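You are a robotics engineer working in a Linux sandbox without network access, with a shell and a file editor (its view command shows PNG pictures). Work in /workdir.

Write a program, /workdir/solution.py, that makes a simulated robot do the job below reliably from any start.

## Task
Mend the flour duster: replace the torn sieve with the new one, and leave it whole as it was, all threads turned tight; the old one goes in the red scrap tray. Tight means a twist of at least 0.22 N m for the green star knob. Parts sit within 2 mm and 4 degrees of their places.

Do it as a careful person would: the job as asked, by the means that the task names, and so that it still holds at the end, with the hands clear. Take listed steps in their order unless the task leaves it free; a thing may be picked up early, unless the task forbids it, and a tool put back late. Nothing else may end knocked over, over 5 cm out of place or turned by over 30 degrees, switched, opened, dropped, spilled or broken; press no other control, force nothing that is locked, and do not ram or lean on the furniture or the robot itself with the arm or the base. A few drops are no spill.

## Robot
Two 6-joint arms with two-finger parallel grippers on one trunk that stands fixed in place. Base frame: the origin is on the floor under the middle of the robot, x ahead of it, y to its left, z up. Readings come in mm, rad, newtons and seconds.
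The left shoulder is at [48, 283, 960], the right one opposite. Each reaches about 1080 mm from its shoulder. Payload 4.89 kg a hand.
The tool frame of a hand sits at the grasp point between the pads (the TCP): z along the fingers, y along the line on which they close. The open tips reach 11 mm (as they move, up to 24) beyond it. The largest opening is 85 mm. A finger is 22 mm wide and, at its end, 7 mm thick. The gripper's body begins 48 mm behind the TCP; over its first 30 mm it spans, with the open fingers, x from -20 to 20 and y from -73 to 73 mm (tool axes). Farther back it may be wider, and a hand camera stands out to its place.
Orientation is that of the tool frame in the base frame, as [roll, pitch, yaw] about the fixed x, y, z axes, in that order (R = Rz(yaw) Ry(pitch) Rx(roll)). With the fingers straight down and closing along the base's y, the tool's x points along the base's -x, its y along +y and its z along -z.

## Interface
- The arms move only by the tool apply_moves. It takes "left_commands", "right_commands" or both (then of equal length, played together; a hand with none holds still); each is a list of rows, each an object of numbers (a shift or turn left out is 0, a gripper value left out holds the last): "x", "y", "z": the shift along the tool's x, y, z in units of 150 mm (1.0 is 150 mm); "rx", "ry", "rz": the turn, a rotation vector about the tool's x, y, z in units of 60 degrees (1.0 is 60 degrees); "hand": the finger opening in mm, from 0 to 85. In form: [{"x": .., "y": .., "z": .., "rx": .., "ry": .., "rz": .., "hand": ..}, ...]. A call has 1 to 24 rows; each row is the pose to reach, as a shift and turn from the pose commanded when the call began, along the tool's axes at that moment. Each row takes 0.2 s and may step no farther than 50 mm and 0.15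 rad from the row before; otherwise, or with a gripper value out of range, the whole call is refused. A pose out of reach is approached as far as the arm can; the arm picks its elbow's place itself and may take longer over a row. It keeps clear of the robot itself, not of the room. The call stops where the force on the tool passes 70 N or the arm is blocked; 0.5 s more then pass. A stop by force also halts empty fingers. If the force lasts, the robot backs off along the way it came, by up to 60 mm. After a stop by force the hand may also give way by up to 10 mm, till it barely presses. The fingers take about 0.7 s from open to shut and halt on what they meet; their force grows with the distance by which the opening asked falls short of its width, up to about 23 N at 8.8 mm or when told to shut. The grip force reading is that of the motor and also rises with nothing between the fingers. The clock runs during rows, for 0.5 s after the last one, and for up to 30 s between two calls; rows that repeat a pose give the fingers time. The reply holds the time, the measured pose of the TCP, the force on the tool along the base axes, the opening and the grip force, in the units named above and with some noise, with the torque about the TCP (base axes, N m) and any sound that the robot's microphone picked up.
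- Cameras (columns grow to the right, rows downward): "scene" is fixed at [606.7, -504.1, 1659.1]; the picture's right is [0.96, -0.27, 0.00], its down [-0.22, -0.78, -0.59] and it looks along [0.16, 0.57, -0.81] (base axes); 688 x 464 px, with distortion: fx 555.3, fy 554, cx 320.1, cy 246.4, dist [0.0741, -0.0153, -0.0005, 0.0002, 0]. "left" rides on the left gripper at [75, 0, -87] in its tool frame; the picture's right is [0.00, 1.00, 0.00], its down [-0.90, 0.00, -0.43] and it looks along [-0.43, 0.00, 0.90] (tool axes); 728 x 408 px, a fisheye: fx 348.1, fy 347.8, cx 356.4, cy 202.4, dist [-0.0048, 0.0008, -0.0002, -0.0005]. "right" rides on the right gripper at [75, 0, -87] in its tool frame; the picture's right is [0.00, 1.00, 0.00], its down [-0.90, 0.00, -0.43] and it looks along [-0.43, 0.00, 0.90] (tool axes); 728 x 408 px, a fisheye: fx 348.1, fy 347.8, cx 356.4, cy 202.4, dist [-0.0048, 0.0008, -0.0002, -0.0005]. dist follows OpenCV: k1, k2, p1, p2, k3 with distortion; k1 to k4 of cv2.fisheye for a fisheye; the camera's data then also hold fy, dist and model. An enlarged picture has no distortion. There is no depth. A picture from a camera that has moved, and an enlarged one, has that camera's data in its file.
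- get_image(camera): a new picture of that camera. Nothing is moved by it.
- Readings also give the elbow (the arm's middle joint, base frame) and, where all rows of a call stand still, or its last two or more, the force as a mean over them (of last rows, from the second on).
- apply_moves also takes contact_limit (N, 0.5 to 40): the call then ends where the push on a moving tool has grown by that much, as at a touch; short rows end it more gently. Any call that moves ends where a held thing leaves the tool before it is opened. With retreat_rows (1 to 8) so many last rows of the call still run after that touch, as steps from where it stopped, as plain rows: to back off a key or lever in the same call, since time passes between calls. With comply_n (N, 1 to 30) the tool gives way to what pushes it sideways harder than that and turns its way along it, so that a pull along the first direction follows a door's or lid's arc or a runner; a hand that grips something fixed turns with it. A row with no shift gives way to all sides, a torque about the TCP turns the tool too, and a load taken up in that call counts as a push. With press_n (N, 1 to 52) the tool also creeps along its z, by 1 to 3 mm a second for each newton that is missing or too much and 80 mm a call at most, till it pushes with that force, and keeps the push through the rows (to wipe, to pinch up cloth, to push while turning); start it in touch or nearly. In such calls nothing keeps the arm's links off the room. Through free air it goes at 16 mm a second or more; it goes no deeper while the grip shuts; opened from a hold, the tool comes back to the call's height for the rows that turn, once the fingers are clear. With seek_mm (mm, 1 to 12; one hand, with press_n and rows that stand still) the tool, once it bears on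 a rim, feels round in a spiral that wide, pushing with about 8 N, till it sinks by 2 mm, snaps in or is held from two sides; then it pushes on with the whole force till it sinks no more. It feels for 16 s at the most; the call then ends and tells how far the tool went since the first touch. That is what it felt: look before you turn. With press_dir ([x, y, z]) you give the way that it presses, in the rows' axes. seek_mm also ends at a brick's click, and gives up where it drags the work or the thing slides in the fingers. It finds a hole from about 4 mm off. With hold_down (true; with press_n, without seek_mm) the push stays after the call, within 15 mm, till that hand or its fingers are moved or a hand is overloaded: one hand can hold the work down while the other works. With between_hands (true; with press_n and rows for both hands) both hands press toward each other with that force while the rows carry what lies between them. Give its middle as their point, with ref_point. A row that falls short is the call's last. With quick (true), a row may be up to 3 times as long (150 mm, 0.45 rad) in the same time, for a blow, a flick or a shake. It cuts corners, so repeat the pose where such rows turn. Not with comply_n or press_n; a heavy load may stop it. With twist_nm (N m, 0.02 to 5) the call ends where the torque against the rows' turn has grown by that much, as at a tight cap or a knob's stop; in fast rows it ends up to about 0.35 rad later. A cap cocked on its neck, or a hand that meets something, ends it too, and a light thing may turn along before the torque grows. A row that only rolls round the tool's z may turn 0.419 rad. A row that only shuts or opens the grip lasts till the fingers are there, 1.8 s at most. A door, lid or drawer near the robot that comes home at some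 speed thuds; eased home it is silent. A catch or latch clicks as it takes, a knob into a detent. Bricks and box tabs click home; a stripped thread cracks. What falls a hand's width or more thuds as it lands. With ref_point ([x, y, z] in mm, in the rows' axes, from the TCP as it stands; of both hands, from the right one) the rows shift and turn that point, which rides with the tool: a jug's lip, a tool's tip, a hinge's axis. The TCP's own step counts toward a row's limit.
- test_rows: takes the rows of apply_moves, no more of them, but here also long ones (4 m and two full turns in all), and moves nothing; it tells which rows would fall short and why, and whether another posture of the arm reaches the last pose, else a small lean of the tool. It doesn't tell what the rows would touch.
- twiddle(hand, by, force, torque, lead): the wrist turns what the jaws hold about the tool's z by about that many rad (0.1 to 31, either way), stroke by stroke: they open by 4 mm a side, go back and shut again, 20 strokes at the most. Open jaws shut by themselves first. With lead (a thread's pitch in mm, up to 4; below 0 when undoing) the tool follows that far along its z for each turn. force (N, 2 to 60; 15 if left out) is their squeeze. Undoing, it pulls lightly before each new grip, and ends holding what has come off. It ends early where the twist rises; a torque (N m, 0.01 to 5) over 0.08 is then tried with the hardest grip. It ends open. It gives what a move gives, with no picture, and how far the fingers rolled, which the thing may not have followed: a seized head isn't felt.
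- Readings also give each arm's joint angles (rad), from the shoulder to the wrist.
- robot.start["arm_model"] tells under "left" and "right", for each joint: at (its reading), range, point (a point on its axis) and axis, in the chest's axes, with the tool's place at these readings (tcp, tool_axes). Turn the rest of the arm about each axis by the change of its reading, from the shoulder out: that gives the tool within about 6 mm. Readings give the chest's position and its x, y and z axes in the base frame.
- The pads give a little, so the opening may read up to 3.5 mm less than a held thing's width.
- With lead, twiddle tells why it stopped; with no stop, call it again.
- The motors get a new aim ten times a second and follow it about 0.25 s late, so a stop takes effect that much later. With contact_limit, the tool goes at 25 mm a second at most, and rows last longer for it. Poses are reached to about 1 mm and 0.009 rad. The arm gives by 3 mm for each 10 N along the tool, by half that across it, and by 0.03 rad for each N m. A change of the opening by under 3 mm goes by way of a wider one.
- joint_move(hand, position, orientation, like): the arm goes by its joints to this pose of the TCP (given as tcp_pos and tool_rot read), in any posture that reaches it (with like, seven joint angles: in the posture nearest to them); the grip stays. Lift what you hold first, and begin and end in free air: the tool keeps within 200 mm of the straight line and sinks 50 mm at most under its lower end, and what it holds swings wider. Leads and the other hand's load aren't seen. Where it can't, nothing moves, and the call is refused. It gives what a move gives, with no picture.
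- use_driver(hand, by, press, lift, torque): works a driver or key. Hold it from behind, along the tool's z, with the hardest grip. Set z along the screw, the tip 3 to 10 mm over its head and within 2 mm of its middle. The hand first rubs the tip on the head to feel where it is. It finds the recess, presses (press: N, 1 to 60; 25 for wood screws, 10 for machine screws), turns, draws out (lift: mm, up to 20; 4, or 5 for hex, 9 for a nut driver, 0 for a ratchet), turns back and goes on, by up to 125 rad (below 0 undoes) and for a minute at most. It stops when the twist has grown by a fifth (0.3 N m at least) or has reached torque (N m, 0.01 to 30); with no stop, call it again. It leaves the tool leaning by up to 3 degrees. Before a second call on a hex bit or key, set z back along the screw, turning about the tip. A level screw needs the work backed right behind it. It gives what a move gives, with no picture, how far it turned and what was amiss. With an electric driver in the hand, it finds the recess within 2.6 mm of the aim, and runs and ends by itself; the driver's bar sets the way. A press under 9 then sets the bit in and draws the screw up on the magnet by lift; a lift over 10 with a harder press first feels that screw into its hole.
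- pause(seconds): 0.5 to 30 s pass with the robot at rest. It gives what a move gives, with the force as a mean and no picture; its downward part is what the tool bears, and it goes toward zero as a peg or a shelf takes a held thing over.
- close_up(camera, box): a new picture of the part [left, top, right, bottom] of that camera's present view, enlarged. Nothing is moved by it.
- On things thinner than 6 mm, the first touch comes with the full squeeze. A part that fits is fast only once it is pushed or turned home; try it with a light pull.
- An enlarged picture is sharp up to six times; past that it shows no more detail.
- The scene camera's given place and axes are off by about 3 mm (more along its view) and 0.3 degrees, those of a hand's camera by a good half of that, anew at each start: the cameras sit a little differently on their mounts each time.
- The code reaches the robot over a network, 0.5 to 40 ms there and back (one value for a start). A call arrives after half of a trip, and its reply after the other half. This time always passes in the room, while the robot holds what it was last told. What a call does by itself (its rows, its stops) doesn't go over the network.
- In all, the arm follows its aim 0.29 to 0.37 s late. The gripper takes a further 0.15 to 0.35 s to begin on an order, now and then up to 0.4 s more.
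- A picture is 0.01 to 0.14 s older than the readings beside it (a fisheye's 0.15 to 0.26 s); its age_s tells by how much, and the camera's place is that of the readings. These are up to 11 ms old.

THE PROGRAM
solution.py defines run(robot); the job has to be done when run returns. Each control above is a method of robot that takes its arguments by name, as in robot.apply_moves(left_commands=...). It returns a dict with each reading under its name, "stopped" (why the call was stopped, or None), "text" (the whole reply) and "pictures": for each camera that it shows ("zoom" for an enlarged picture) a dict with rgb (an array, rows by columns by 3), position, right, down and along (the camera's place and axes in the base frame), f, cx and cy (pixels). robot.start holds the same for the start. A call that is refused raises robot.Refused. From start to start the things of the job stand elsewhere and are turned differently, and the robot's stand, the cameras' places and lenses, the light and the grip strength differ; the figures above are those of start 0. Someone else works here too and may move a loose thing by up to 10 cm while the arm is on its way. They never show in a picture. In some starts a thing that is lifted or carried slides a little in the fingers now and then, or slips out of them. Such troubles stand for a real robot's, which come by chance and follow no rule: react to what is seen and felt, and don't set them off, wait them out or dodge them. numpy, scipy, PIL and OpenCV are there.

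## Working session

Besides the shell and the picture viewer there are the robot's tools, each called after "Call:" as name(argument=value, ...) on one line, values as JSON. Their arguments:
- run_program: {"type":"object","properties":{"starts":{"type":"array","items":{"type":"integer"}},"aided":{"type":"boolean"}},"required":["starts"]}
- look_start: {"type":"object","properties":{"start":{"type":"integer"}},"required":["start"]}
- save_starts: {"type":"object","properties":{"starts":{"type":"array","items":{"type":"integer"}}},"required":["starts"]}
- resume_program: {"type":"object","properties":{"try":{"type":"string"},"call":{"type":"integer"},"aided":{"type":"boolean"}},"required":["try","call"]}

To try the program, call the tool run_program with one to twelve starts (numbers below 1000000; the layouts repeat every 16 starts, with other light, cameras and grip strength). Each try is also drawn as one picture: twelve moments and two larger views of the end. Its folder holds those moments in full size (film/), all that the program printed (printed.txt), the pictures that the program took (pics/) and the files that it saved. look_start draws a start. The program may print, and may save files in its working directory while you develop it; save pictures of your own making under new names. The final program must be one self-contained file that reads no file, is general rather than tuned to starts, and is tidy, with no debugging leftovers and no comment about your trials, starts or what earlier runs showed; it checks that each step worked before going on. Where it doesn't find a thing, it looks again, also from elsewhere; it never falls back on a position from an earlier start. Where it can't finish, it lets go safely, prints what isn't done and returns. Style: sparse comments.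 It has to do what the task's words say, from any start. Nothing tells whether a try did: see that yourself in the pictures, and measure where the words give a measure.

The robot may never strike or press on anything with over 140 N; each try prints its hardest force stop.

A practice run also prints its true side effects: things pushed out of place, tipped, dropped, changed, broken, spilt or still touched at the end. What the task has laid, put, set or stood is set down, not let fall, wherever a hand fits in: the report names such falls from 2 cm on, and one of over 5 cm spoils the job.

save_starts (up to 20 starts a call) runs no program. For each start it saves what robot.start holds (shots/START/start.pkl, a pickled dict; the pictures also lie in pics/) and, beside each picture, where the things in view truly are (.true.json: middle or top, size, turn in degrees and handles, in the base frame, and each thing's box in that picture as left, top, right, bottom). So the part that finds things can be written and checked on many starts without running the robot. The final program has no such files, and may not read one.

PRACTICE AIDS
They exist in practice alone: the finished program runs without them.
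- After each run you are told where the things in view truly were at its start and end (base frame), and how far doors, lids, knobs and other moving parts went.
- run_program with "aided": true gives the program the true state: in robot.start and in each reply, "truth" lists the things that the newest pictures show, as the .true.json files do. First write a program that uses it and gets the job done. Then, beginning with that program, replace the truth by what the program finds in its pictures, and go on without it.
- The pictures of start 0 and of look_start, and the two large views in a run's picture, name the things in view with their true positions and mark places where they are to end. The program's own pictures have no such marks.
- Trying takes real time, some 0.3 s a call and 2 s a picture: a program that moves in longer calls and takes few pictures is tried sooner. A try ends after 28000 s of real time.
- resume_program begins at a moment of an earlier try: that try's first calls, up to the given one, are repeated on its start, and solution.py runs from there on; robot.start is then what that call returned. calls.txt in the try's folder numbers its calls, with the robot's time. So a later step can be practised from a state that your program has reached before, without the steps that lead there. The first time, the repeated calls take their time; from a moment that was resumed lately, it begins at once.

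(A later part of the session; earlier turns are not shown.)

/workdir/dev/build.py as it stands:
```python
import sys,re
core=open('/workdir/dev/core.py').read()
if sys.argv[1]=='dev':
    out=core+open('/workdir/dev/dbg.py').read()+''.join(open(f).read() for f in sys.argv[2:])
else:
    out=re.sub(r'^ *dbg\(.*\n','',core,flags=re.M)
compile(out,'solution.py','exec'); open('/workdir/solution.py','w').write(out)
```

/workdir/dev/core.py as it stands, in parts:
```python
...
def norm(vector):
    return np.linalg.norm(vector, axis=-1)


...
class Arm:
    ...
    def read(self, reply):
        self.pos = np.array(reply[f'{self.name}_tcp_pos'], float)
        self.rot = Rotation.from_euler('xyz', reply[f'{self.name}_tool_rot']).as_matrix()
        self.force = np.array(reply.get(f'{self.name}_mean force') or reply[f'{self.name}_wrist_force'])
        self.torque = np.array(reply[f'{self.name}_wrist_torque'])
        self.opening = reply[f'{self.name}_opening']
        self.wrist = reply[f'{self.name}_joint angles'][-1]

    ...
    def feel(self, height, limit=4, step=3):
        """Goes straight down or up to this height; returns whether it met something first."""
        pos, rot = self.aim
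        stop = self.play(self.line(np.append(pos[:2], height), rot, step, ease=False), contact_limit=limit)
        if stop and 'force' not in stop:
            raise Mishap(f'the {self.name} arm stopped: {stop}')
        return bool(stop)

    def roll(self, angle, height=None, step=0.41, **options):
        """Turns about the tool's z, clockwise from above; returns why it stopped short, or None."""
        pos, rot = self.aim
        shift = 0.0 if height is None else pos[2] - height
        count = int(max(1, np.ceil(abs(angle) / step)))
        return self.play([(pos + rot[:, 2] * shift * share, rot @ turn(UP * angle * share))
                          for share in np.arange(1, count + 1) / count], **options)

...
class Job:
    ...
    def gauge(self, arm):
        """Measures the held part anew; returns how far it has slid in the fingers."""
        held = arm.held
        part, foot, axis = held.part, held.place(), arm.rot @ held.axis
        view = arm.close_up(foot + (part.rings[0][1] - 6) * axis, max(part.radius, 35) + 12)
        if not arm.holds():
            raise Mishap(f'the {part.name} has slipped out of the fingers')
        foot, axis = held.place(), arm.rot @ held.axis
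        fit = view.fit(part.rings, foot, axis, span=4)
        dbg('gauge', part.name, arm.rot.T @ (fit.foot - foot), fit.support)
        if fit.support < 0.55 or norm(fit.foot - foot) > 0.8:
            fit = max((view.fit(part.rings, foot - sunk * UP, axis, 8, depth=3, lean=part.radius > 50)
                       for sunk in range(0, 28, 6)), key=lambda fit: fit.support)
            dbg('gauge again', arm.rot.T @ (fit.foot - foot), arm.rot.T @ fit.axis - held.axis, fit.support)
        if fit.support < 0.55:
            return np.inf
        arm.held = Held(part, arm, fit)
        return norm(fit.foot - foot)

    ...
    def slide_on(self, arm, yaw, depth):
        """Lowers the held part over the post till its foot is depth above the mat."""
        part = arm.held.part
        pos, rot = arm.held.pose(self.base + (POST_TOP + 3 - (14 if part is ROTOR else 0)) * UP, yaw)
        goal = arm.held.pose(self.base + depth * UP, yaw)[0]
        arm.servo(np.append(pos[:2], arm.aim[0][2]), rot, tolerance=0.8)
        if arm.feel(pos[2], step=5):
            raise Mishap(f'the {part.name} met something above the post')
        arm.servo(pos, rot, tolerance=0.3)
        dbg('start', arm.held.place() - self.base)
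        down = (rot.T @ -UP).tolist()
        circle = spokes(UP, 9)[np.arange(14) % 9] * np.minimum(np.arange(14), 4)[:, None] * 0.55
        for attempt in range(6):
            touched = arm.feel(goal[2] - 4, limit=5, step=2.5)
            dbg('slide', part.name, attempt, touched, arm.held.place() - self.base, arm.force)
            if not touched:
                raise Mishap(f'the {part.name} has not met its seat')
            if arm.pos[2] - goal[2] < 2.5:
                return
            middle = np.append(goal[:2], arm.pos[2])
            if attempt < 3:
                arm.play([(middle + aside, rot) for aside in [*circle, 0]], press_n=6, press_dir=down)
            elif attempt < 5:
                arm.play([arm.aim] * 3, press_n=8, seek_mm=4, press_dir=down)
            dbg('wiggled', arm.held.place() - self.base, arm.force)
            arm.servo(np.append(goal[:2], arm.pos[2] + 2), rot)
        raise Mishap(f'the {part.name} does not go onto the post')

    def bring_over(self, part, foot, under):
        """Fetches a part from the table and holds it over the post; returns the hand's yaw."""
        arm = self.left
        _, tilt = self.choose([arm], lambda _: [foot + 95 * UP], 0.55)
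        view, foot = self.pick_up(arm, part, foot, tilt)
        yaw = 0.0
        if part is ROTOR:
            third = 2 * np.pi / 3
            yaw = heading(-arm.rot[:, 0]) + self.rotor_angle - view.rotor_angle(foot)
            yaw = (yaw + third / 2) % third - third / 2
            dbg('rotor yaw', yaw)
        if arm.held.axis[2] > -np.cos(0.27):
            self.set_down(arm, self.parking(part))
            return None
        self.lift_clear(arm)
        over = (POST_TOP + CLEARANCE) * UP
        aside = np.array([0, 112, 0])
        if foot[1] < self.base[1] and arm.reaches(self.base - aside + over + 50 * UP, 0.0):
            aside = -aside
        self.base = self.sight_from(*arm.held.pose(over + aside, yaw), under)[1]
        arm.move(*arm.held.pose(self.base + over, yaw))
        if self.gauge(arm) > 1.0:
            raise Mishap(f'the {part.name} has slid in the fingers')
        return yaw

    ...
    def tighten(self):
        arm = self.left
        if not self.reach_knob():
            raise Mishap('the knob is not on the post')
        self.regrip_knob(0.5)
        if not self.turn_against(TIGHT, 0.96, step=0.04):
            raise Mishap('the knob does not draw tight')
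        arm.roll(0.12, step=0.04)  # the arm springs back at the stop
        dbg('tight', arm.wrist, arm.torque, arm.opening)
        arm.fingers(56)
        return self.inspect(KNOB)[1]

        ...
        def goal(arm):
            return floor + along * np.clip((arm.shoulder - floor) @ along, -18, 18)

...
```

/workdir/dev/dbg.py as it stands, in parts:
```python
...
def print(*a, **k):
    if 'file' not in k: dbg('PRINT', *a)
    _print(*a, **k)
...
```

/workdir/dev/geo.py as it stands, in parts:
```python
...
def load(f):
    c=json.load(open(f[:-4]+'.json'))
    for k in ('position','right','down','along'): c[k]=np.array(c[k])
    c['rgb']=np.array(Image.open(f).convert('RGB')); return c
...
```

```bash
cd /workdir; for s in 16 28; do echo == $s; grep -n "DONE put the cover" runs/019_start$s/log.txt | cut -d: -f1 | while read n; do tail -n +$n runs/019_start$s/log.txt | grep -v "truth \(flour\|duster\|torn\|new\|brush\)\|>>" | cut -c1-170 | awk '/truth/{last=$0;next}{if(last)print last; last=""; print}'; done; done
```

```text
== 16
[290 426] DONE put the cover back
[293 429] mat 22.000 [[960.0, -294.0], [627.0, -293.0], [630.0, 388.0], [963.0, 387.0]]
[293 429] find knob [661.74 278.81 750.45] 0.996
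[297 434] hover knob [662.16 280.18 750.45] [0.42 1.36 0.  ] 1.000
[304 443]       truth green star knob [662.0, 280.0, 764.0] 15.000 0 [750.0, 777.0]
[304 443] grasp knob 42.300 [ 0.05 -0.05 -0.1 ]
[306 444] in hand [0.07 0.19 0.  ] [0. 0. 1.] 1.000
[310 450]       truth green star knob [779.0, 242.0, 936.0] 15.000 0 [922.0, 949.0]
[311 450] sight cover [-0.32 -0.32  0.  ] 0.739
[313 453]       truth green star knob [782.0, 131.0, 934.0] 15.000 0 [920.0, 948.0]
[314 453] gauge knob [-0.45 -0.03  0.  ] 1.000
[318 457]       truth green star knob [779.0, 130.0, 909.0] 15.000 0 [895.0, 923.0]
[318 457] start [  0.04  -0.17 145.3 ]
[319 459]       truth green star knob [780.0, 129.0, 897.0] 15.000 0 [883.0, 911.0]
[319 459] slide knob 0 True [  0.59  -0.47 133.4 ] [ 0.4 -1.4 -0.4]
[327 475]       truth green star knob [780.0, 129.0, 895.0] -100.000 0 [882.0, 909.0]
[327 475] turn 0.130 None -2.686 [-0.02  0.03  0.04] [-1.2 -3.1  4.4] 41.900
[334 489]       truth green star knob [780.0, 130.0, 894.0] -48.000 0 [881.0, 908.0]
[334 489] turn 0.130 None -2.690 [0.   0.05 0.04] [-3.  -1.5  4.6] 42.000
[338 500]       truth green star knob [780.0, 130.0, 893.0] 3.000 0 [880.0, 907.0]
[338 500] turn 0.130 None -2.688 [-0.04 -0.03  0.09] [-3.5 -0.2  1.1] 42.000
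[343 512]       truth yellow parts board [795.0, 48.0, 745.0] -90.000 0 [740.0, 750.0]
[343 512] turn 0.130 None -2.683 [-0.01  0.02  0.02] [-0.9 -5.4  1.1] 41.700
[348 524]       truth yellow parts board [794.0, 48.0, 745.0] -90.000 0 [740.0, 750.0]
[348 524] turn 0.130 None -2.686 [0.03 0.08 0.03] [-1.7 -4.4  4.2] 42.100
[355 537]       truth green star knob [780.0, 130.0, 890.0] 158.000 0 [876.0, 903.0]
[355 537] turn 0.130 None -2.686 [ 0.03 -0.03  0.02] [-1.3 -3.5  2. ] 41.900
[359 546]       truth green star knob [780.0, 130.0, 889.0] 7.000 0 [876.0, 903.0]
[359 546] turn 0.130 stopped in row 9 (le -0.007 [-0.15  0.   -0.11] [-3.8 -0.7  1. ] 41.800
[360 548]       truth green star knob [780.0, 130.0, 889.0] 9.000 0 [876.0, 903.0]
[364 551] sight knob [-0.12  0.03  0.  ] 0.903
[364 551] inspect knob [ 0.3  -0.55  0.  ] 1.000
[364 551] DONE screw the knob on
[367 553] sight knob [-0.14 -0.26  0.  ] 0.903
[367 553] inspect knob [ 0.29 -0.53  0.  ] 1.000
[374 564]       truth green star knob [780.0, 130.0, 889.0] -3.000 0 [876.0, 903.0]
[374 564] turn 0.330 stopped in row 6 (le 0.007 [ 0.28 -0.16 -0.31] [-1.7 -2.9 -0.2] 42.100
[375 565]       truth green star knob [780.0, 130.0, 889.0] -8.000 0 [876.0, 903.0]
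[375 565] tight -0.089 [-0.19  0.15  0.44] 42.100
[380 570] sight knob [0.07 0.39 0.  ] 0.847
[380 570] inspect knob [ 0.31 -0.56  0.  ] 1.000
[380 570] DONE tighten the knob
[383 573] mat 22.000 [[628.0, -293.0], [628.0, 387.0], [962.0, 387.0], [962.0, -293.0]]
[383 573] tray [ 874.55 -175.02] [184. 138.]
[383 573] find torn sieve [ 877.55 -195.02  750.45] 0.584
[383 573] DONE check that the torn sieve lies in the tray
[384 576] PRINT The duster is mended.
[384 576] real time 1092.086
== 28
[285 408] DONE put the cover back
[288 411] mat 22.000 [[727.0, -107.0], [720.0, 574.0], [1055.0, 577.0], [1062.0, -104.0]]
[288 411] find knob [768.7  461.77 750.35] 0.973
[292 416] hover knob [770.85 462.32 750.35] [2.15 0.55 0.  ] 1.000
[298 423]       truth green star knob [770.0, 463.0, 764.0] 48.000 1 [750.0, 778.0]
[298 423] grasp knob 41.600 [ 0.06 -0.14  0.14]
[300 424] in hand [0.01 0.17 0.  ] [0. 0. 1.] 1.000
[304 430]       truth green star knob [901.0, 421.0, 934.0] 50.000 0 [921.0, 948.0]
[305 430] sight cover [-0.03 -0.09  0.  ] 0.803
[307 433]       truth green star knob [901.0, 313.0, 933.0] 50.000 0 [919.0, 946.0]
[308 433] gauge knob [-1.53  0.26 -0.  ] 1.000
[308 433] gauge again [ 0.03  0.26 -1.73] [ 0. -0. -0.] 1.000
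[308 433] PRINT Trouble: the knob has slid in the fingers
[312 439]       truth green star knob [765.0, 403.0, 817.0] 50.000 0 [803.0, 830.0]
[314 440] gauge knob [-0.12 -0.23  0.  ] 1.000
[317 445]       truth green star knob [764.0, 404.0, 764.0] 50.000 0 [750.0, 777.0]
[317 445] set down knob [764.7  403.77 750.35] True -0.067 [ 0.5  0.1 -0.2]
[318 446]       truth green star knob [764.0, 404.0, 763.0] 50.000 0 [750.0, 777.0]
[324 453] mat 23.000 [[729.0, -106.0], [720.0, 572.0], [1053.0, 576.0], [1062.0, -102.0]]
[324 453] find knob [762.7  401.77 750.35] 0.988
[328 459] hover knob [765.04 403.75 750.35] [2.34 1.97 0.  ] 1.000
[334 466]       truth green star knob [764.0, 403.0, 764.0] 51.000 1 [750.0, 778.0]
[334 466] grasp knob 41.100 [-0.11 -0.16  0.01]
[336 467] in hand [ 0.05 -0.41  0.  ] [0. 0. 1.] 1.000
[340 473]       truth green star knob [902.0, 422.0, 935.0] 51.000 1 [922.0, 949.0]
[341 473] sight cover [0.26 0.07 0.  ] 0.814
[342 474]       truth green star knob [901.0, 311.0, 936.0] 51.000 1 [922.0, 950.0]
[344 476] gauge knob [-0.19  0.56  0.  ] 1.000
[351 482]       truth green star knob [901.0, 311.0, 912.0] 51.000 0 [898.0, 925.0]
[351 482] start [ -0.4   -0.12 145.4 ]
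[352 484]       truth green star knob [900.0, 310.0, 905.0] 51.000 0 [892.0, 919.0]
[352 484] slide knob 0 True [ -1.99  -0.82 139.2 ] [0.6 0.7 2. ]
[353 488]       truth green star knob [901.0, 312.0, 897.0] 51.000 0 [883.0, 911.0]
[353 488] wiggled [ -0.34   0.58 130.9 ] [6.1 2.  0.6]
[359 493]       truth green star knob [902.0, 311.0, 897.0] 51.000 0 [884.0, 911.0]
[359 493] slide knob 1 False [ -0.23   0.03 131.2 ] [-3.4  5.9  0.9]
[359 493] PRINT Trouble: the knob has not met its seat
[364 501]       truth green star knob [774.0, 483.0, 822.0] 51.000 1 [808.0, 836.0]
[365 501] gauge knob [-2.04 -0.59 -0.  ] 0.958
[365 501] gauge again [-0.   -0.58 -2.16] [0. 0. 0.] 1.000
[369 507]       truth green star knob [778.0, 486.0, 764.0] 51.000 0 [750.0, 777.0]
[369 507] set down knob [776.7  485.77 750.35] True -0.541 [-0.2 -0.5 -0.3]
[370 508]       truth green star knob [778.0, 486.0, 763.0] 51.000 0 [750.0, 777.0]
[376 515] mat 22.000 [[1055.0, -106.0], [723.0, -106.0], [723.0, 576.0], [1055.0, 576.0]]
[376 515] find knob [776.7  485.77 750.35] 0.986
[380 520] hover knob [778.18 486.   750.35] [1.48 0.23 0.  ] 1.000
[386 526]       truth green star knob [778.0, 486.0, 764.0] 51.000 0 [750.0, 777.0]
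[386 526] grasp knob 40.900 [ 0.06 -0.01  0.2 ]
[388 527] in hand [ 0.21 -0.03  0.  ] [0. 0. 1.] 1.000
[391 532]       truth green star knob [901.0, 422.0, 940.0] 51.000 0 [926.0, 954.0]
[393 533] sight cover [ 0.16 -0.    0.  ] 0.783
[395 536]       truth green star knob [900.0, 311.0, 938.0] 51.000 0 [924.0, 951.0]
[396 536] gauge knob [-4.85 -0.08 -0.  ] 0.514
[396 536] gauge again [-0.23 -0.15 -5.59] [-0. -0. -0.] 1.000
[396 536] PRINT Trouble: the knob has slid in the fingers
[400 542]       truth green star knob [752.0, 428.0, 817.0] 51.000 0 [803.0, 830.0]
[402 543] gauge knob [0.08 0.08 0.  ] 1.000
[406 549]       truth green star knob [752.0, 431.0, 765.0] 51.000 0 [752.0, 779.0]
[406 549] set down knob [752.7  429.77 750.35] True 1.991 [-0.2 -0.2 -0.4]
[407 550]       truth green star knob [752.0, 431.0, 763.0] 51.000 0 [750.0, 777.0]
[413 557] mat 22.000 [[725.0, -107.0], [720.0, 574.0], [1057.0, 577.0], [1063.0, -105.0]]
[413 557] find knob [750.7  429.77 750.35] 0.968
[417 562] hover knob [752.24 430.95 750.35] [1.54 1.18 0.  ] 1.000
[425 571]       truth green star knob [752.0, 431.0, 764.0] 51.000 0 [750.0, 777.0]
[425 571] grasp knob 40.700 [-0.02 -0.14 -0.03]
[427 572] in hand [ 0.06 -0.    0.  ] [0. 0. 1.] 1.000
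[430 577]       truth green star knob [903.0, 424.0, 931.0] 51.000 0 [917.0, 945.0]
[432 578] sight cover [ 0.05 -0.04  0.  ] 0.809
[433 580]       truth green star knob [904.0, 311.0, 933.0] 51.000 0 [919.0, 947.0]
[435 581] gauge knob [ 0.07 -0.19 -0.  ] 1.000
[442 587]       truth green star knob [901.0, 312.0, 909.0] 51.000 0 [895.0, 923.0]
[442 587] start [ -0.87   0.76 145.5 ]
[443 589]       truth green star knob [901.0, 312.0, 897.0] 51.000 0 [883.0, 910.0]
[443 589] slide knob 0 True [ -0.47   0.19 133.4 ] [ 0.4 -5.9  0.6]
[449 603]       truth green star knob [901.0, 312.0, 895.0] -50.000 0 [882.0, 909.0]
[449 603] turn 0.130 None -2.695 [-0.4  -0.36  0.04] [-1.8  1.7  4.2] 40.700
[455 616]       truth green star knob [901.0, 312.0, 894.0] 1.000 0 [881.0, 908.0]
[455 616] turn 0.130 None -2.697 [-0.02  0.01  0.04] [-2.5  1.8  1.9] 40.600
[459 626]       truth green star knob [902.0, 312.0, 893.0] 53.000 0 [880.0, 907.0]
[459 626] turn 0.130 None -2.697 [-0.01  0.01  0.02] [-0.2  0.5  0.4] 40.800
[465 638]       truth green star knob [902.0, 312.0, 892.0] 104.000 0 [879.0, 906.0]
[465 638] turn 0.130 None -2.700 [ 0.04 -0.1   0.04] [-3.2  2.  -0.7] 40.900
[470 649]       truth yellow parts board [892.0, 235.0, 745.0] -90.000 0 [740.0, 750.0]
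[470 649] turn 0.130 None -2.693 [-0.05  0.08  0.  ] [-1.3 -0.1  2.9] 40.700
[478 663]       truth green star knob [902.0, 312.0, 890.0] -153.000 0 [877.0, 904.0]
[478 663] turn 0.130 None -2.693 [-0.01 -0.07  0.02] [-0.9 -0.9 -0.1] 40.900
[482 672]       truth green star knob [902.0, 312.0, 889.0] 38.000 0 [876.0, 903.0]
[482 672] turn 0.130 stopped in row 10 (l -0.264 [-0.38  0.   -0.22] [1.6 4.8 0.2] 41.200
[483 673]       truth green star knob [902.0, 312.0, 889.0] 42.000 0 [876.0, 903.0]
[487 676] sight knob [0.29 0.05 0.  ] 0.972
[487 676] inspect knob [-0.65  0.09  0.  ] 1.000
[487 676] DONE screw the knob on
[490 678] sight knob [-0.02  0.    0.  ] 0.972
[490 678] inspect knob [-0.65  0.08  0.  ] 1.000
[497 688]       truth green star knob [902.0, 312.0, 889.0] 36.000 0 [876.0, 903.0]
[497 688] turn 0.330 stopped in row 4 (le 0.768 [ 0.12  0.33 -0.12] [ 1.6 -0.2  0.1] 42.100
[498 689]       truth green star knob [902.0, 312.0, 889.0] 30.000 0 [876.0, 903.0]
[498 689] tight 0.672 [0.33 0.16 0.31] 42.100
[503 694] sight knob [-0.09  0.15  0.  ] 0.958
[503 694] inspect knob [-0.61  0.09  0.  ] 1.000
[503 694] DONE tighten the knob
[506 697] mat 22.000 [[727.0, -108.0], [720.0, 574.0], [1054.0, 577.0], [1061.0, -104.0]]
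[506 697] tray [973.88  12.99] [182. 134.]
[506 697] find torn sieve [904.88 101.99 750.35] 0.067
[506 697] PRINT Trouble: the torn sieve is not to be seen
[511 703] mat 23.000 [[729.0, -106.0], [721.0, 572.0], [1053.0, 576.0], [1061.0, -102.0]]
[511 703] tray [975.88  14.99] [186. 138.]
[511 703] find torn sieve [976.88  33.99 750.35] 0.687
[511 703] DONE check that the torn sieve lies in the tray
[512 706] PRINT The duster is mended.
[512 706] real time 1347.939
```

```bash
cd /workdir && grep -B12 -A6 "missed the rotor" runs/019_start19/log.txt | cut -c1-170; grep -B4 -A8 "torn sieve is not" runs/019_start28/log.txt | grep -v truth | cut -c1-170; grep -h "real time" runs/019*/log.txt
```

```text
[182 306]       truth new sieve [844.0, 118.0, 845.0] -37.000 0 [836.0, 854.0]
[183 308]       truth new sieve [844.0, 118.0, 827.0] -37.000 0 [818.0, 836.0]
[183 308] slide new sieve 0 True [ 0.38 -0.   68.19] [0.8 0.  1.1]
[189 314] sight new sieve [ 0.13 -0.11  0.  ] 0.815
[189 314] inspect new sieve [ 0.73 -0.02  0.  ] 0.639
[189 314] DONE put the new sieve in
[192 318] mat 21.000 [[677.0, -246.0], [677.0, 434.0], [1009.0, 434.0], [1009.0, -246.0]]
[192 318] find rotor [766.93 342.46 750.76] 0.847
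[196 323] hover rotor [772.11 348.5  750.76] [5.18 6.04 0.  ] 0.951
[197 324]       truth brush rotor [803.0, 292.0, 765.0] -57.000 0 [750.0, 781.0]
[198 326]       truth brush rotor [803.0, 291.0, 765.0] -57.000 0 [750.0, 781.0]
[199 328] grasp rotor 0.000 [0.   0.03 0.14]
[199 328] PRINT Trouble: the fingers missed the rotor
[205 336] mat 21.000 [[677.0, -246.0], [677.0, 434.0], [1011.0, 434.0], [1011.0, -246.0]]
[205 336] find rotor [792.93 292.46 750.76] 0.811
[209 341] hover rotor [797.51 299.38 750.76] [4.58 6.92 0.  ] 0.938
[212 346]       truth brush rotor [803.0, 291.0, 766.0] -57.000 0 [750.0, 781.0]
[212 346] grasp rotor 21.900 [-0.08 -0.05  0.46]
[214 347] in hand [-0.08  0.23  0.  ] [0. 0. 1.] 0.921
[166 266] mat 22.000 [[728.0, -107.0], [720.0, 574.0], [1056.0, 578.0], [1063.0, -103.0]]
[166 266] tray [974.13  14.26] [180. 136.]
[166 266] find torn sieve [972.13  34.26 750.35] 0.092
[166 266] PRINT Trouble: the torn sieve is not to be seen
[171 272] mat 23.000 [[728.0, -106.0], [722.0, 572.0], [1053.0, 575.0], [1060.0, -103.0]]
[171 272] tray [975.05  15.19] [187.91 140.22]
[171 272] find torn sieve [976.13  34.26 750.35] 0.687
[171 272] DONE put the torn sieve in the tray
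[174 276] mat 22.000 [[728.0, -108.0], [719.0, 573.0], [1056.0, 578.0], [1064.0, -103.0]]
[174 276] find new sieve [782.13  26.26 750.35] 0.904
[178 282] hover new sieve [783.81  24.21 750.35] [ 1.67 -2.06  0.  ] 0.772
--
[503 694] DONE tighten the knob
[506 697] mat 22.000 [[727.0, -108.0], [720.0, 574.0], [1054.0, 577.0], [1061.0, -104.0]]
[506 697] tray [973.88  12.99] [182. 134.]
[506 697] find torn sieve [904.88 101.99 750.35] 0.067
[506 697] PRINT Trouble: the torn sieve is not to be seen
[511 703] mat 23.000 [[729.0, -106.0], [721.0, 572.0], [1053.0, 576.0], [1061.0, -102.0]]
[511 703] tray [975.88  14.99] [186. 138.]
[511 703] find torn sieve [976.88  33.99 750.35] 0.687
[511 703] DONE check that the torn sieve lies in the tray
[512 706] PRINT The duster is mended.
[512 706] real time 1347.939
[384 576] real time 1092.086
[364 564] real time 1041.700
[360 554] real time 1046.299
[512 706] real time 1347.939
```

```bash
cd /workdir && cat > dev/slides.py <<'E'
import pickle,sys,numpy as np
from scipy.spatial.transform import Rotation as R
np.set_printoptions(precision=1,suppress=True)
def main(run,verbose=None):
    r=pickle.load(open(run+'/rec.pkl','rb'))['rec']; last={}
    for n,name,k,s in r:
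        if name in('get_image','close_up'): continue
        for arm in('left','right'):
            if not s.get(arm+'_tcp_pos'): continue
            p=np.array(s[arm+'_tcp_pos']); M=R.from_euler('xyz',s[arm+'_tool_rot']).as_matrix()
            grip=s[arm+'_finger_force']>12 and s[arm+'_opening']>10
            T=[t for t in s.get('truth') or [] if 'centre' in t and t['name'] not in('flour duster','red scrap tray','yellow parts board')]
            if not grip: last.pop(arm,None); continue
            if not T: continue
            t=min(T,key=lambda t:np.linalg.norm(t['centre']-p)); rel=M.T@(t['centre']-p)
            if np.linalg.norm(rel)>50: continue
            if arm in last and last[arm][0]==t['name']:
                d=rel-last[arm][1]
                if abs(d[2])>1.7 or abs(d[0])>2.5 or (verbose and verbose[0]<=n<=verbose[1]): print(run[5:],n,s['t'],t['name'],'rel',rel,'d',d,'tilt',t.get('tilt'),'tcp',p,s[arm+'_opening'],s[arm+'_finger_force'])
            last[arm]=(t['name'],rel)
if __name__=='__main__':
    if sys.argv[-1].isdigit(): main(sys.argv[1],(int(sys.argv[2]),int(sys.argv[3])))
    else:
        for run in sys.argv[1:]: main(run)
E
python dev/slides.py runs/019_start28 296 444 | cut -c12-150; python dev/slides.py runs/019_start{16,17,19} runs/018* runs/017* | cut -c1-170
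```

```text
 155 251.2 torn sieve rel [ 6.6  0.3 25.9] d [3.1 0.5 2.9] tilt 1 tcp [968.2  34.2 841.4] 21.3 42.2
 299 424.3 green star knob rel [ 0.7  0.5 12.6] d [0. 0. 0.] tilt 1 tcp [770.7 462.5 776.6] 41.6 42.2
 301 425.6 green star knob rel [ 1.   0.1 13.4] d [ 0.3 -0.4  0.8] tilt 1 tcp [771.  462.9 806.4] 41.6 43.0
 302 427.4 green star knob rel [ 0.3 -0.2 12.4] d [-0.7 -0.3 -1. ] tilt 1 tcp [782.3 449.2 946.4] 41.6 42.3
 303 429.2 green star knob rel [ 0.5  0.2 10.9] d [ 0.2  0.4 -1.5] tilt 0 tcp [901.5 420.8 945.9] 41.1 41.6
 304 430.2 green star knob rel [ 0.5  0.1 11.8] d [-0.  -0.1  0.9] tilt 0 tcp [901.5 420.9 945.8] 41.1 41.2
 306 432.0 green star knob rel [ 0.8  0.2 11.1] d [ 0.3  0.1 -0.7] tilt 0 tcp [901.8 312.8 944.1] 41.1 40.8
 307 433.0 green star knob rel [ 0.8  0.1 11. ] d [-0.  -0.1 -0.1] tilt 0 tcp [901.8 312.9 944. ] 41.1 41.4
 309 434.2 green star knob rel [ 0.8  0.1 11. ] d [0. 0. 0.] tilt 0 tcp [901.8 312.9 944. ] 41.1 41.3
 310 435.1 green star knob rel [-0.1  0.2 10.8] d [-0.9  0.1 -0.2] tilt 0 tcp [901.9 311.8 942.8] 41.1 41.3
 311 437.2 green star knob rel [ 0.7 -0.1 11. ] d [ 0.8 -0.3  0.2] tilt 0 tcp [764.7 402.1 943. ] 41.1 41.5
 312 438.8 green star knob rel [ 0.8 -0.1 11. ] d [ 0.1 -0.   0. ] tilt 0 tcp [765.8 403.1 828. ] 41.1 41.0
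 313 439.8 green star knob rel [ 0.8 -0.1 11.2] d [-0.   0.   0.2] tilt 0 tcp [765.8 403.1 828.2] 41.1 41.5
 315 440.7 green star knob rel [ 0.5 -0.1 11.3] d [-0.3  0.   0.1] tilt 0 tcp [765.5 404.1 818.3] 41.1 41.3
 316 442.9 green star knob rel [ 0.6 -0.4 11.2] d [ 0.1 -0.3 -0.1] tilt 0 tcp [765.6 402.4 783.2] 41.1 41.3
 317 444.8 green star knob rel [ 0.7  0.2 10.8] d [ 0.1  0.6 -0.4] tilt 0 tcp [764.7 403.8 774.8] 41.1 40.8
 335 467.1 green star knob rel [ 1.4 -0.4 12.3] d [0. 0. 0.] tilt 1 tcp [765.4 403.4 776.3] 41.1 42.4
 337 468.1 green star knob rel [ 1.2 -0.4 12.7] d [-0.2  0.   0.4] tilt 1 tcp [765.2 403.4 807.7] 41.1 42.4
 338 469.9 green star knob rel [ 1.2 -0.4 12.4] d [ 0.   0.  -0.3] tilt 1 tcp [765.2 404.4 945.4] 41.1 42.3
 339 471.8 green star knob rel [ 0.9 -0.1 11.9] d [-0.2  0.3 -0.5] tilt 1 tcp [902.9 422.1 947.9] 41.1 42.4
 340 472.8 green star knob rel [ 0.9 -0.5 12.7] d [-0.1 -0.4  0.8] tilt 1 tcp [902.8 422.5 947.7] 41.1 42.6
 342 474.5 green star knob rel [ 0.7  0.2 12.3] d [-0.2  0.7 -0.4] tilt 1 tcp [901.6 310.8 948.3] 41.1 43.0
 343 475.5 green star knob rel [ 0.8 -0.  12.3] d [ 0.1 -0.2 -0. ] tilt 1 tcp [901.7 311.  948.3] 41.1 42.5
 345 476.4 green star knob rel [ 0.8 -0.  12.3] d [0. 0. 0.] tilt 1 tcp [901.7 311.  948.3] 41.1 42.2
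 346 477.2 green star knob rel [ 0.8 -0.5 12.2] d [ 0.  -0.4 -0.1] tilt 1 tcp [902.8 311.5 945.2] 41.1 42.1
 347 479.0 green star knob rel [ 1.5 -0.4  9.7] d [ 0.7  0.1 -2.5] tilt 0 tcp [903.5 310.4 919.7] 40.6 42.4
 348 479.9 green star knob rel [ 1.5 -0.5  9.7] d [ 0.  -0.1 -0. ] tilt 0 tcp [903.5 310.5 919.7] 40.6 42.1
 349 480.7 green star knob rel [ 0.9  0.2 10.6] d [-0.6  0.7  0.9] tilt 0 tcp [903.8 311.8 921.6] 40.6 41.9
 350 481.6 green star knob rel [ 1.  -0.4  9.9] d [ 0.1 -0.6 -0.7] tilt 0 tcp [903.  312.4 921.9] 40.6 41.7
 351 482.4 green star knob rel [ 1.3 -0.1  9.7] d [ 0.4  0.3 -0.2] tilt 0 tcp [902.3 311.1 921.7] 40.6 42.1
 352 484.0 green star knob rel [ 0.8 -0.4 10.5] d [-0.6 -0.3  0.8] tilt 0 tcp [900.7 310.4 915.5] 40.6 42.1
 353 487.6 green star knob rel [ 1.4  0.2 10.2] d [ 0.6  0.6 -0.3] tilt 0 tcp [902.3 311.8 907.2] 40.6 42.3
 354 488.5 green star knob rel [ 1.4  0.1 10.2] d [-0. -0.  0.] tilt 0 tcp [902.3 311.8 907.2] 40.6 42.3
 355 489.3 green star knob rel [ 1.2 -0.4 10.2] d [-0.1 -0.5  0. ] tilt 1 tcp [902.3 311.3 909.2] 40.6 42.3
 356 490.1 green star knob rel [ 1.2 -0.4 10.2] d [-0.1 -0.  -0. ] tilt 0 tcp [902.2 311.4 909.2] 40.6 42.6
 357 491.0 green star knob rel [ 1.2 -0.3 10.2] d [ 0.   0.1 -0. ] tilt 0 tcp [902.2 311.3 909.2] 40.6 42.1
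 358 491.8 green star knob rel [ 0.6 -0.3 10.3] d [-0.6  0.   0.1] tilt 0 tcp [902.6 311.3 909.3] 40.6 42.1
 359 492.9 green star knob rel [ 0.7 -0.3 10.5] d [ 0.1 -0.   0.2] tilt 0 tcp [902.7 311.3 907.5] 40.6 42.1
 360 493.9 green star knob rel [ 0.6 -0.3 10.5] d [-0. -0.  0.] tilt 0 tcp [902.7 311.3 907.5] 40.6 41.8
 361 496.2 green star knob rel [ 1.   0.1 10.1] d [ 0.3  0.4 -0.4] tilt 1 tcp [901.9 310.  948.1] 40.6 42.3
 362 498.4 green star knob rel [ 1.1  0.1 10.2] d [0.1 0.  0.1] tilt 1 tcp [794.  459.  946.2] 40.6 41.9
 363 500.1 green star knob rel [1.2 0.3 9.9] d [ 0.1  0.2 -0.3] tilt 1 tcp [775.1 482.8 831.9] 40.6 42.2
 364 501.1 green star knob rel [ 1.3  0.4 10.1] d [0.1 0.1 0.2] tilt 1 tcp [775.2 482.7 832.1] 40.6 42.0
 366 502.1 green star knob rel [ 0.5  0.4 10.2] d [-0.8  0.   0.1] tilt 1 tcp [775.4 482.7 819.2] 40.6 42.2
 367 503.0 green star knob rel [ 1.1 -0.3 10.1] d [ 0.7 -0.7 -0.1] tilt 0 tcp [777.1 485.3 819.1] 40.6 41.9
 368 505.2 green star knob rel [ 1.3  0.1 10.6] d [0.2 0.4 0.5] tilt 0 tcp [779.3 484.9 781.6] 40.6 42.1
 369 507.1 green star knob rel [ 1.  -0.   9.6] d [-0.3 -0.1 -1. ] tilt 0 tcp [779.  486.  773.6] 40.6 41.8
 387 527.3 green star knob rel [-0.   0.2 12.4] d [0. 0. 0.] tilt 0 tcp [778.  485.8 776.4] 40.9 43.3
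 389 528.5 green star knob rel [ 0.6  0.4 13.2] d [0.6 0.2 0.8] tilt 0 tcp [777.6 485.6 806.2] 40.9 42.6
 390 530.4 green star knob rel [ 0.  -0.4 13.1] d [-0.6 -0.8 -0.1] tilt 0 tcp [794.  462.4 945.1] 40.9 43.0
 391 532.0 green star knob rel [-0.1 -0.1  7.3] d [-0.1  0.3 -5.8] tilt 0 tcp [900.9 422.1 947.3] 40.9 43.2
 392 533.1 green star knob rel [-0.2 -0.3  7.4] d [-0.1 -0.2  0.1] tilt 0 tcp [900.8 422.3 947.4] 40.9 42.8
 394 534.9 green star knob rel [0.6 0.2 7.4] d [0.8 0.5 0. ] tilt 0 tcp [900.6 310.8 944.4] 40.9 42.3
 395 535.9 green star knob rel [0.4 0.1 6.9] d [-0.2 -0.1 -0.5] tilt 0 tcp [900.4 310.9 944.9] 40.9 42.7
 397 537.2 green star knob rel [0.4 0.1 6.9] d [0. 0. 0.] tilt 0 tcp [900.4 310.9 944.9] 40.9 42.6
 398 538.3 green star knob rel [-0.2 -0.1  7. ] d [-0.6 -0.2  0.1] tilt 0 tcp [901.8 310.1 940. ] 40.9 43.0
 399 540.6 green star knob rel [-0.3 -0.2  7.5] d [-0.1 -0.1  0.5] tilt 0 tcp [756.7 425.2 939.5] 40.9 42.7
 400 542.2 green star knob rel [ 0.2 -0.1  6.9] d [ 0.5  0.1 -0.6] tilt 0 tcp [752.2 428.1 823.9] 40.9 42.8
 401 543.2 green star knob rel [ 0.4 -0.   7.1] d [0.2 0.1 0.2] tilt 0 tcp [752.4 428.  824.1] 40.9 42.3
 403 544.1 green star knob rel [ 0.5 -0.1  6.8] d [ 0.1 -0.1 -0.3] tilt 0 tcp [752.5 428.1 814.8] 40.9 42.4
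 404 545.0 green star knob rel [0.3 0.1 7.5] d [-0.2  0.2  0.7] tilt 0 tcp [752.3 428.9 815.5] 40.9 42.7
 405 547.2 green star knob rel [0.4 0.4 7.2] d [ 0.1  0.3 -0.3] tilt 0 tcp [751.4 430.6 779.2] 40.9 42.7
 406 549.0 green star knob rel [-0.3  0.1  7.8] d [-0.7 -0.3  0.6] tilt 0 tcp [751.7 430.9 772.8] 40.9 43.3
 426 572.3 green star knob rel [-0.6  0.2 11.3] d [0. 0. 0.] tilt 0 tcp [751.4 430.7 775.3] 40.7 42.7
 428 573.2 green star knob rel [-0.1 -0.5 12.2] d [ 0.5 -0.7  0.9] tilt 0 tcp [752.9 430.4 803.2] 40.7 42.1
 429 575.0 green star knob rel [-0.4  0.  11.9] d [-0.3  0.5 -0.3] tilt 0 tcp [756.6 425.9 944.9] 40.7 42.8
 430 576.9 green star knob rel [-0.5 -0.3 12. ] d [-0.1 -0.3  0.1] tilt 0 tcp [902.5 424.2 943. ] 40.7 43.2
 431 577.9 green star knob rel [-0.6 -0.5 11.9] d [-0.1 -0.2 -0.1] tilt 0 tcp [902.4 424.4 942.9] 40.7 42.7
 433 579.6 green star knob rel [-0.4 -0.3 12.1] d [0.2 0.2 0.2] tilt 0 tcp [903.6 311.2 945.1] 40.7 42.4
 434 580.6 green star knob rel [-0.5 -0.4 12.1] d [-0.1 -0.1 -0. ] tilt 0 tcp [903.5 311.3 945.1] 40.7 42.6
 436 581.5 green star knob rel [-0.5 -0.4 12.1] d [0. 0. 0.] tilt 0 tcp [903.5 311.3 945.1] 40.7 42.4
 437 582.4 green star knob rel [-0.5 -0.1 12. ] d [-0.   0.3 -0.1] tilt 0 tcp [902.5 312.  945. ] 40.7 42.8
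 438 584.0 green star knob rel [ 0.5  0.1 12. ] d [1.  0.2 0. ] tilt 0 tcp [901.5 312.8 920. ] 40.7 42.7
 439 584.9 green star knob rel [-0.  -0.2 12.1] d [-0.5 -0.3  0.1] tilt 0 tcp [902.  311.1 921.1] 40.7 42.0
 440 585.7 green star knob rel [-0.2  0.3 12.1] d [-0.2  0.5  0. ] tilt 0 tcp [901.8 311.6 920.1] 40.7 42.2
 441 586.5 green star knob rel [ 0.4  0.1 11.7] d [ 0.6 -0.2 -0.4] tilt 0 tcp [902.4 312.8 919.7] 40.7 43.0
 442 587.4 green star knob rel [-0.  -0.6 11.8] d [-0.4 -0.7  0.1] tilt 0 tcp [901.  312.5 920.8] 40.7 42.4
 443 589.3 green star knob rel [ 0.4 -0.  11.7] d [ 0.4  0.5 -0.1] tilt 0 tcp [901.4 312.  908.7] 40.7 42.3
 444 591.5 green star knob rel [-0.4 -0.3 12.1] d [-0.7 -0.3  0.4] tilt 0 tcp [901.4 311.9 908.1] 40.7 42.9
018_start5 289 423.1 green star knob rel [-0.9 -0.4 30.3] d [ 0.2 -0.7 21.2] tilt 2 tcp [714.1 396.5 816.3] 41.2 30.6
```

```bash
cd /workdir && python - <<'E'
p='/workdir/dev/core.py'; s=open(p).read()
def rep(a,b,n=1):
    global s
    assert s.count(a)==n,(s.count(a),a)
    s=s.replace(a,b)
rep("        if self.gauge(arm) > 1.0:\n","        if self.gauge(arm) > 8 or arm.held.axis[2] > -np.cos(0.3):\n")
rep("for sunk in range(0, 28, 6))","for sunk in range(-6, 28, 6))")
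rep("touched = arm.feel(goal[2] - 4, limit=5, step=2.5)","touched = arm.feel(goal[2] - 11, limit=5, step=2.5)")
rep("arm.roll(0.12, step=0.04)","arm.roll(0.16, step=0.04)")
open(p,'w').write(s)
E
python dev/build.py dev
```

```text
(no output)
```

Call:
run_program(starts=[18,20,21,22,23,24,25,26,27,29,30,31], aided=true)

```text
start 18: the program ran to its end; ended at 533 s after 357 calls; force stops 0; side effects: none; picture: runs/020_start18/film.png
truly, at the start (base frame, mm): flour duster middle [772.0, 149.0, 821.0], turned -59.0 degrees; new sieve middle [672.0, -56.0, 759.0], turned -120.0 degrees; duster cover middle [776.0, 152.0, 863.0], turned -59.0 degrees; green star knob middle [776.0, 152.0, 889.0], turned -59.0 degrees; red scrap tray top [878.0, -131.0, 753.0], turned -90.0 degrees; yellow parts board middle [797.0, 89.0, 745.0], turned -90.0 degrees
truly, at the end (base frame, mm): flour duster middle [772.0, 149.0, 821.0], turned -59.0 degrees; duster cover middle [777.0, 152.0, 863.0], turned -59.0 degrees; green star knob middle [776.0, 152.0, 889.0], turned 62.0 degrees; torn sieve middle [883.0, -151.0, 763.0], turned -80.0 degrees; red scrap tray top [878.0, -131.0, 753.0], turned -90.0 degrees
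The duster is mended.

start 20: the program ran to its end; ended at 572 s after 369 calls; force stops 0; side effects: none; picture: runs/020_start20/film.png
truly, at the start (base frame, mm): flour duster middle [739.0, 117.0, 821.0], turned -66.0 degrees; new sieve middle [669.0, -175.0, 759.0], turned 158.0 degrees; duster cover middle [744.0, 120.0, 863.0], turned -66.0 degrees; green star knob middle [744.0, 120.0, 889.0], turned -66.0 degrees; red scrap tray top [866.0, -155.0, 753.0], turned -90.0 degrees
truly, at the end (base frame, mm): flour duster middle [739.0, 117.0, 821.0], turned -66.0 degrees; duster cover middle [743.0, 120.0, 863.0], turned -67.0 degrees; green star knob middle [744.0, 119.0, 889.0], turned 52.0 degrees; torn sieve middle [868.0, -173.0, 763.0], turned -67.0 degrees; red scrap tray top [866.0, -155.0, 753.0], turned -90.0 degrees
The duster is mended.

start 21: the program ran to its end; ended at 628 s after 431 calls; force stops 0; side effects: none; picture: runs/020_start21/film.png
truly, at the start (base frame, mm): flour duster middle [841.0, 251.0, 821.0], turned -137.0 degrees; new sieve middle [766.0, 22.0, 759.0], turned -110.0 degrees; duster cover middle [845.0, 247.0, 863.0], turned -137.0 degrees; green star knob middle [845.0, 247.0, 889.0], turned -137.0 degrees; red scrap tray top [920.0, -56.0, 753.0], turned -91.0 degrees
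truly, at the end (base frame, mm): flour duster middle [841.0, 251.0, 821.0], turned -137.0 degrees; duster cover middle [844.0, 247.0, 863.0], turned -137.0 degrees; green star knob middle [845.0, 247.0, 889.0], turned 2.0 degrees; torn sieve middle [922.0, -41.0, 763.0], turned -158.0 degrees; red scrap tray top [920.0, -56.0, 753.0], turned -91.0 degrees
Trouble: the new sieve does not go onto the post
The duster is mended.

start 22: the program ran to its end; ended at 516 s after 346 calls; force stops 0; side effects: none; picture: runs/020_start22/film.png
truly, at the start (base frame, mm): flour duster middle [785.0, 261.0, 821.0], turned -81.0 degrees; new sieve middle [696.0, 72.0, 759.0], turned 103.0 degrees; duster cover middle [791.0, 262.0, 863.0], turned -81.0 degrees; green star knob middle [791.0, 262.0, 889.0], turned -81.0 degrees; red scrap tray top [868.0, 64.0, 753.0], turned -91.0 degrees; yellow parts board middle [791.0, 285.0, 745.0], turned -91.0 degrees
truly, at the end (base frame, mm): flour duster middle [785.0, 261.0, 821.0], turned -81.0 degrees; duster cover middle [791.0, 262.0, 863.0], turned -80.0 degrees; green star knob middle [790.0, 262.0, 889.0], turned 53.0 degrees; torn sieve middle [870.0, 82.0, 763.0], turned -80.0 degrees; red scrap tray top [868.0, 64.0, 753.0], turned -91.0 degrees
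The duster is mended.

start 23: the program ran to its end; ended at 531 s after 358 calls; force stops 0; side effects: none; picture: runs/020_start23/film.png
truly, at the start (base frame, mm): flour duster middle [726.0, 154.0, 821.0], turned -94.0 degrees; new sieve middle [684.0, -187.0, 759.0], turned 0.0 degrees; duster cover middle [731.0, 153.0, 863.0], turned -94.0 degrees; green star knob middle [731.0, 153.0, 889.0], turned -94.0 degrees; red scrap tray top [877.0, -154.0, 753.0], turned -90.0 degrees
truly, at the end (base frame, mm): flour duster middle [726.0, 154.0, 821.0], turned -94.0 degrees; duster cover middle [731.0, 153.0, 863.0], turned -94.0 degrees; green star knob middle [731.0, 154.0, 889.0], turned 15.0 degrees; torn sieve middle [878.0, -172.0, 763.0], turned -118.0 degrees; red scrap tray top [877.0, -154.0, 753.0], turned -90.0 degrees
The duster is mended.

start 24: the program ran to its end; ended at 546 s after 358 calls; force stops 0; side effects: none; picture: runs/020_start24/film.png
truly, at the start (base frame, mm): flour duster middle [732.0, 216.0, 821.0], turned -73.0 degrees; new sieve middle [689.0, -79.0, 759.0], turned -39.0 degrees; duster cover middle [737.0, 217.0, 863.0], turned -73.0 degrees; green star knob middle [737.0, 217.0, 889.0], turned -73.0 degrees; red scrap tray top [875.0, -25.0, 753.0], turned -90.0 degrees
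truly, at the end (base frame, mm): flour duster middle [732.0, 215.0, 821.0], turned -73.0 degrees; duster cover middle [737.0, 216.0, 863.0], turned -74.0 degrees; green star knob middle [737.0, 217.0, 889.0], turned 49.0 degrees; torn sieve middle [876.0, -10.0, 763.0], turned -84.0 degrees; red scrap tray top [875.0, -25.0, 753.0], turned -90.0 degrees
The duster is mended.

start 25: the program ran to its end; ended at 572 s after 384 calls; force stops 0; side effects: none; picture: runs/020_start25/film.png
truly, at the start (base frame, mm): flour duster middle [826.0, 305.0, 821.0], turned -94.0 degrees; new sieve middle [670.0, 146.0, 759.0], turned -88.0 degrees; duster cover middle [831.0, 305.0, 863.0], turned -94.0 degrees; green star knob middle [831.0, 305.0, 889.0], turned -94.0 degrees; red scrap tray top [875.0, 25.0, 753.0], turned -90.0 degrees; yellow parts board middle [795.0, 245.0, 745.0], turned -90.0 degrees
truly, at the end (base frame, mm): flour duster middle [826.0, 305.0, 821.0], turned -94.0 degrees; duster cover middle [831.0, 304.0, 863.0], turned -98.0 degrees; green star knob middle [831.0, 305.0, 889.0], turned 34.0 degrees; torn sieve middle [877.0, 42.0, 763.0], turned -94.0 degrees; red scrap tray top [875.0, 25.0, 753.0], turned -90.0 degrees
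Trouble: the torn sieve is not to be seen
Trouble: the torn sieve is not to be seen
Trouble: the torn sieve is not to be seen
Trouble: the torn sieve is not to be seen
Trouble: the torn sieve is not to be seen
Trouble: the torn sieve is not to be seen
The duster is mended.

start 26: the program ran to its end; ended at 552 s after 354 calls; force stops 0; side effects: none; picture: runs/020_start26/film.png
truly, at the start (base frame, mm): flour duster middle [829.0, 98.0, 821.0], turned -76.0 degrees; new sieve middle [671.0, -103.0, 759.0], turned 46.0 degrees; duster cover middle [834.0, 99.0, 863.0], turned -76.0 degrees; green star knob middle [834.0, 99.0, 889.0], turned -76.0 degrees; red scrap tray top [875.0, -175.0, 753.0], turned -90.0 degrees
truly, at the end (base frame, mm): flour duster middle [829.0, 97.0, 821.0], turned -76.0 degrees; duster cover middle [834.0, 98.0, 863.0], turned -76.0 degrees; green star knob middle [834.0, 99.0, 889.0], turned 39.0 degrees; torn sieve middle [880.0, -197.0, 763.0], turned -94.0 degrees; red scrap tray top [875.0, -175.0, 753.0], turned -90.0 degrees
The duster is mended.

start 27: the program ran to its end; ended at 699 s after 482 calls; force stops 0; side effects: none; picture: runs/020_start27/film.png
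truly, at the start (base frame, mm): flour duster middle [767.0, 272.0, 821.0], turned -80.0 degrees; new sieve middle [667.0, -73.0, 759.0], turned 57.0 degrees; duster cover middle [772.0, 273.0, 863.0], turned -80.0 degrees; green star knob middle [772.0, 273.0, 889.0], turned -80.0 degrees; red scrap tray top [881.0, -47.0, 753.0], turned -90.0 degrees
truly, at the end (base frame, mm): flour duster middle [767.0, 273.0, 821.0], turned -80.0 degrees; duster cover middle [773.0, 274.0, 863.0], turned -75.0 degrees; green star knob middle [772.0, 274.0, 889.0], turned 54.0 degrees; torn sieve middle [883.0, -32.0, 763.0], turned -98.0 degrees; red scrap tray top [881.0, -46.0, 753.0], turned -90.0 degrees
Trouble: the fingers missed the rotor
Trouble: the left arm stopped: stopped in row 6 (left hand): the held thing left the tool; the commanded pose is now the measured one
Trouble: the cover does not go onto the post
The duster is mended.

start 29: the program ran to its end; ended at 535 s after 342 calls; force stops 0; side effects: none; picture: runs/020_start29/film.png
truly, at the start (base frame, mm): flour duster middle [843.0, 115.0, 821.0], turned -119.0 degrees; new sieve middle [762.0, -145.0, 759.0], turned -160.0 degrees; duster cover middle [847.0, 113.0, 863.0], turned -119.0 degrees; green star knob middle [847.0, 113.0, 889.0], turned -119.0 degrees; red scrap tray top [923.0, -105.0, 753.0], turned -91.0 degrees
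truly, at the end (base frame, mm): flour duster middle [843.0, 116.0, 821.0], turned -119.0 degrees; duster cover middle [848.0, 114.0, 863.0], turned -118.0 degrees; green star knob middle [847.0, 113.0, 889.0], turned 5.0 degrees; torn sieve middle [926.0, -122.0, 763.0], turned -134.0 degrees; red scrap tray top [923.0, -104.0, 753.0], turned -91.0 degrees
The duster is mended.

start 30: the program ran to its end; ended at 556 s after 392 calls; force stops 0; side effects: none; picture: runs/020_start30/film.png
truly, at the start (base frame, mm): flour duster middle [774.0, 232.0, 821.0], turned -71.0 degrees; new sieve middle [683.0, 62.0, 759.0], turned -95.0 degrees; duster cover middle [779.0, 234.0, 863.0], turned -71.0 degrees; green star knob middle [779.0, 234.0, 889.0], turned -71.0 degrees; red scrap tray top [875.0, -25.0, 753.0], turned -90.0 degrees
truly, at the end (base frame, mm): flour duster middle [775.0, 232.0, 821.0], turned -71.0 degrees; duster cover middle [780.0, 234.0, 863.0], turned -73.0 degrees; green star knob middle [779.0, 234.0, 889.0], turned 59.0 degrees; torn sieve middle [878.0, -9.0, 763.0], turned -84.0 degrees; red scrap tray top [875.0, -25.0, 753.0], turned -90.0 degrees
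The duster is mended.

start 31: the program ran to its end; ended at 560 s after 361 calls; force stops 0; side effects: none; picture: runs/020_start31/film.png
truly, at the start (base frame, mm): flour duster middle [727.0, 122.0, 821.0], turned -78.0 degrees; new sieve middle [675.0, -54.0, 759.0], turned -22.0 degrees; duster cover middle [732.0, 124.0, 863.0], turned -78.0 degrees; green star knob middle [732.0, 124.0, 889.0], turned -78.0 degrees; red scrap tray top [868.0, -119.0, 753.0], turned -90.0 degrees
truly, at the end (base frame, mm): flour duster middle [727.0, 122.0, 821.0], turned -78.0 degrees; duster cover middle [732.0, 123.0, 863.0], turned -77.0 degrees; green star knob middle [732.0, 123.0, 889.0], turned 34.0 degrees; torn sieve middle [869.0, -138.0, 763.0], turned -78.0 degrees; red scrap tray top [868.0, -120.0, 753.0], turned -90.0 degrees
The duster is mended.
```

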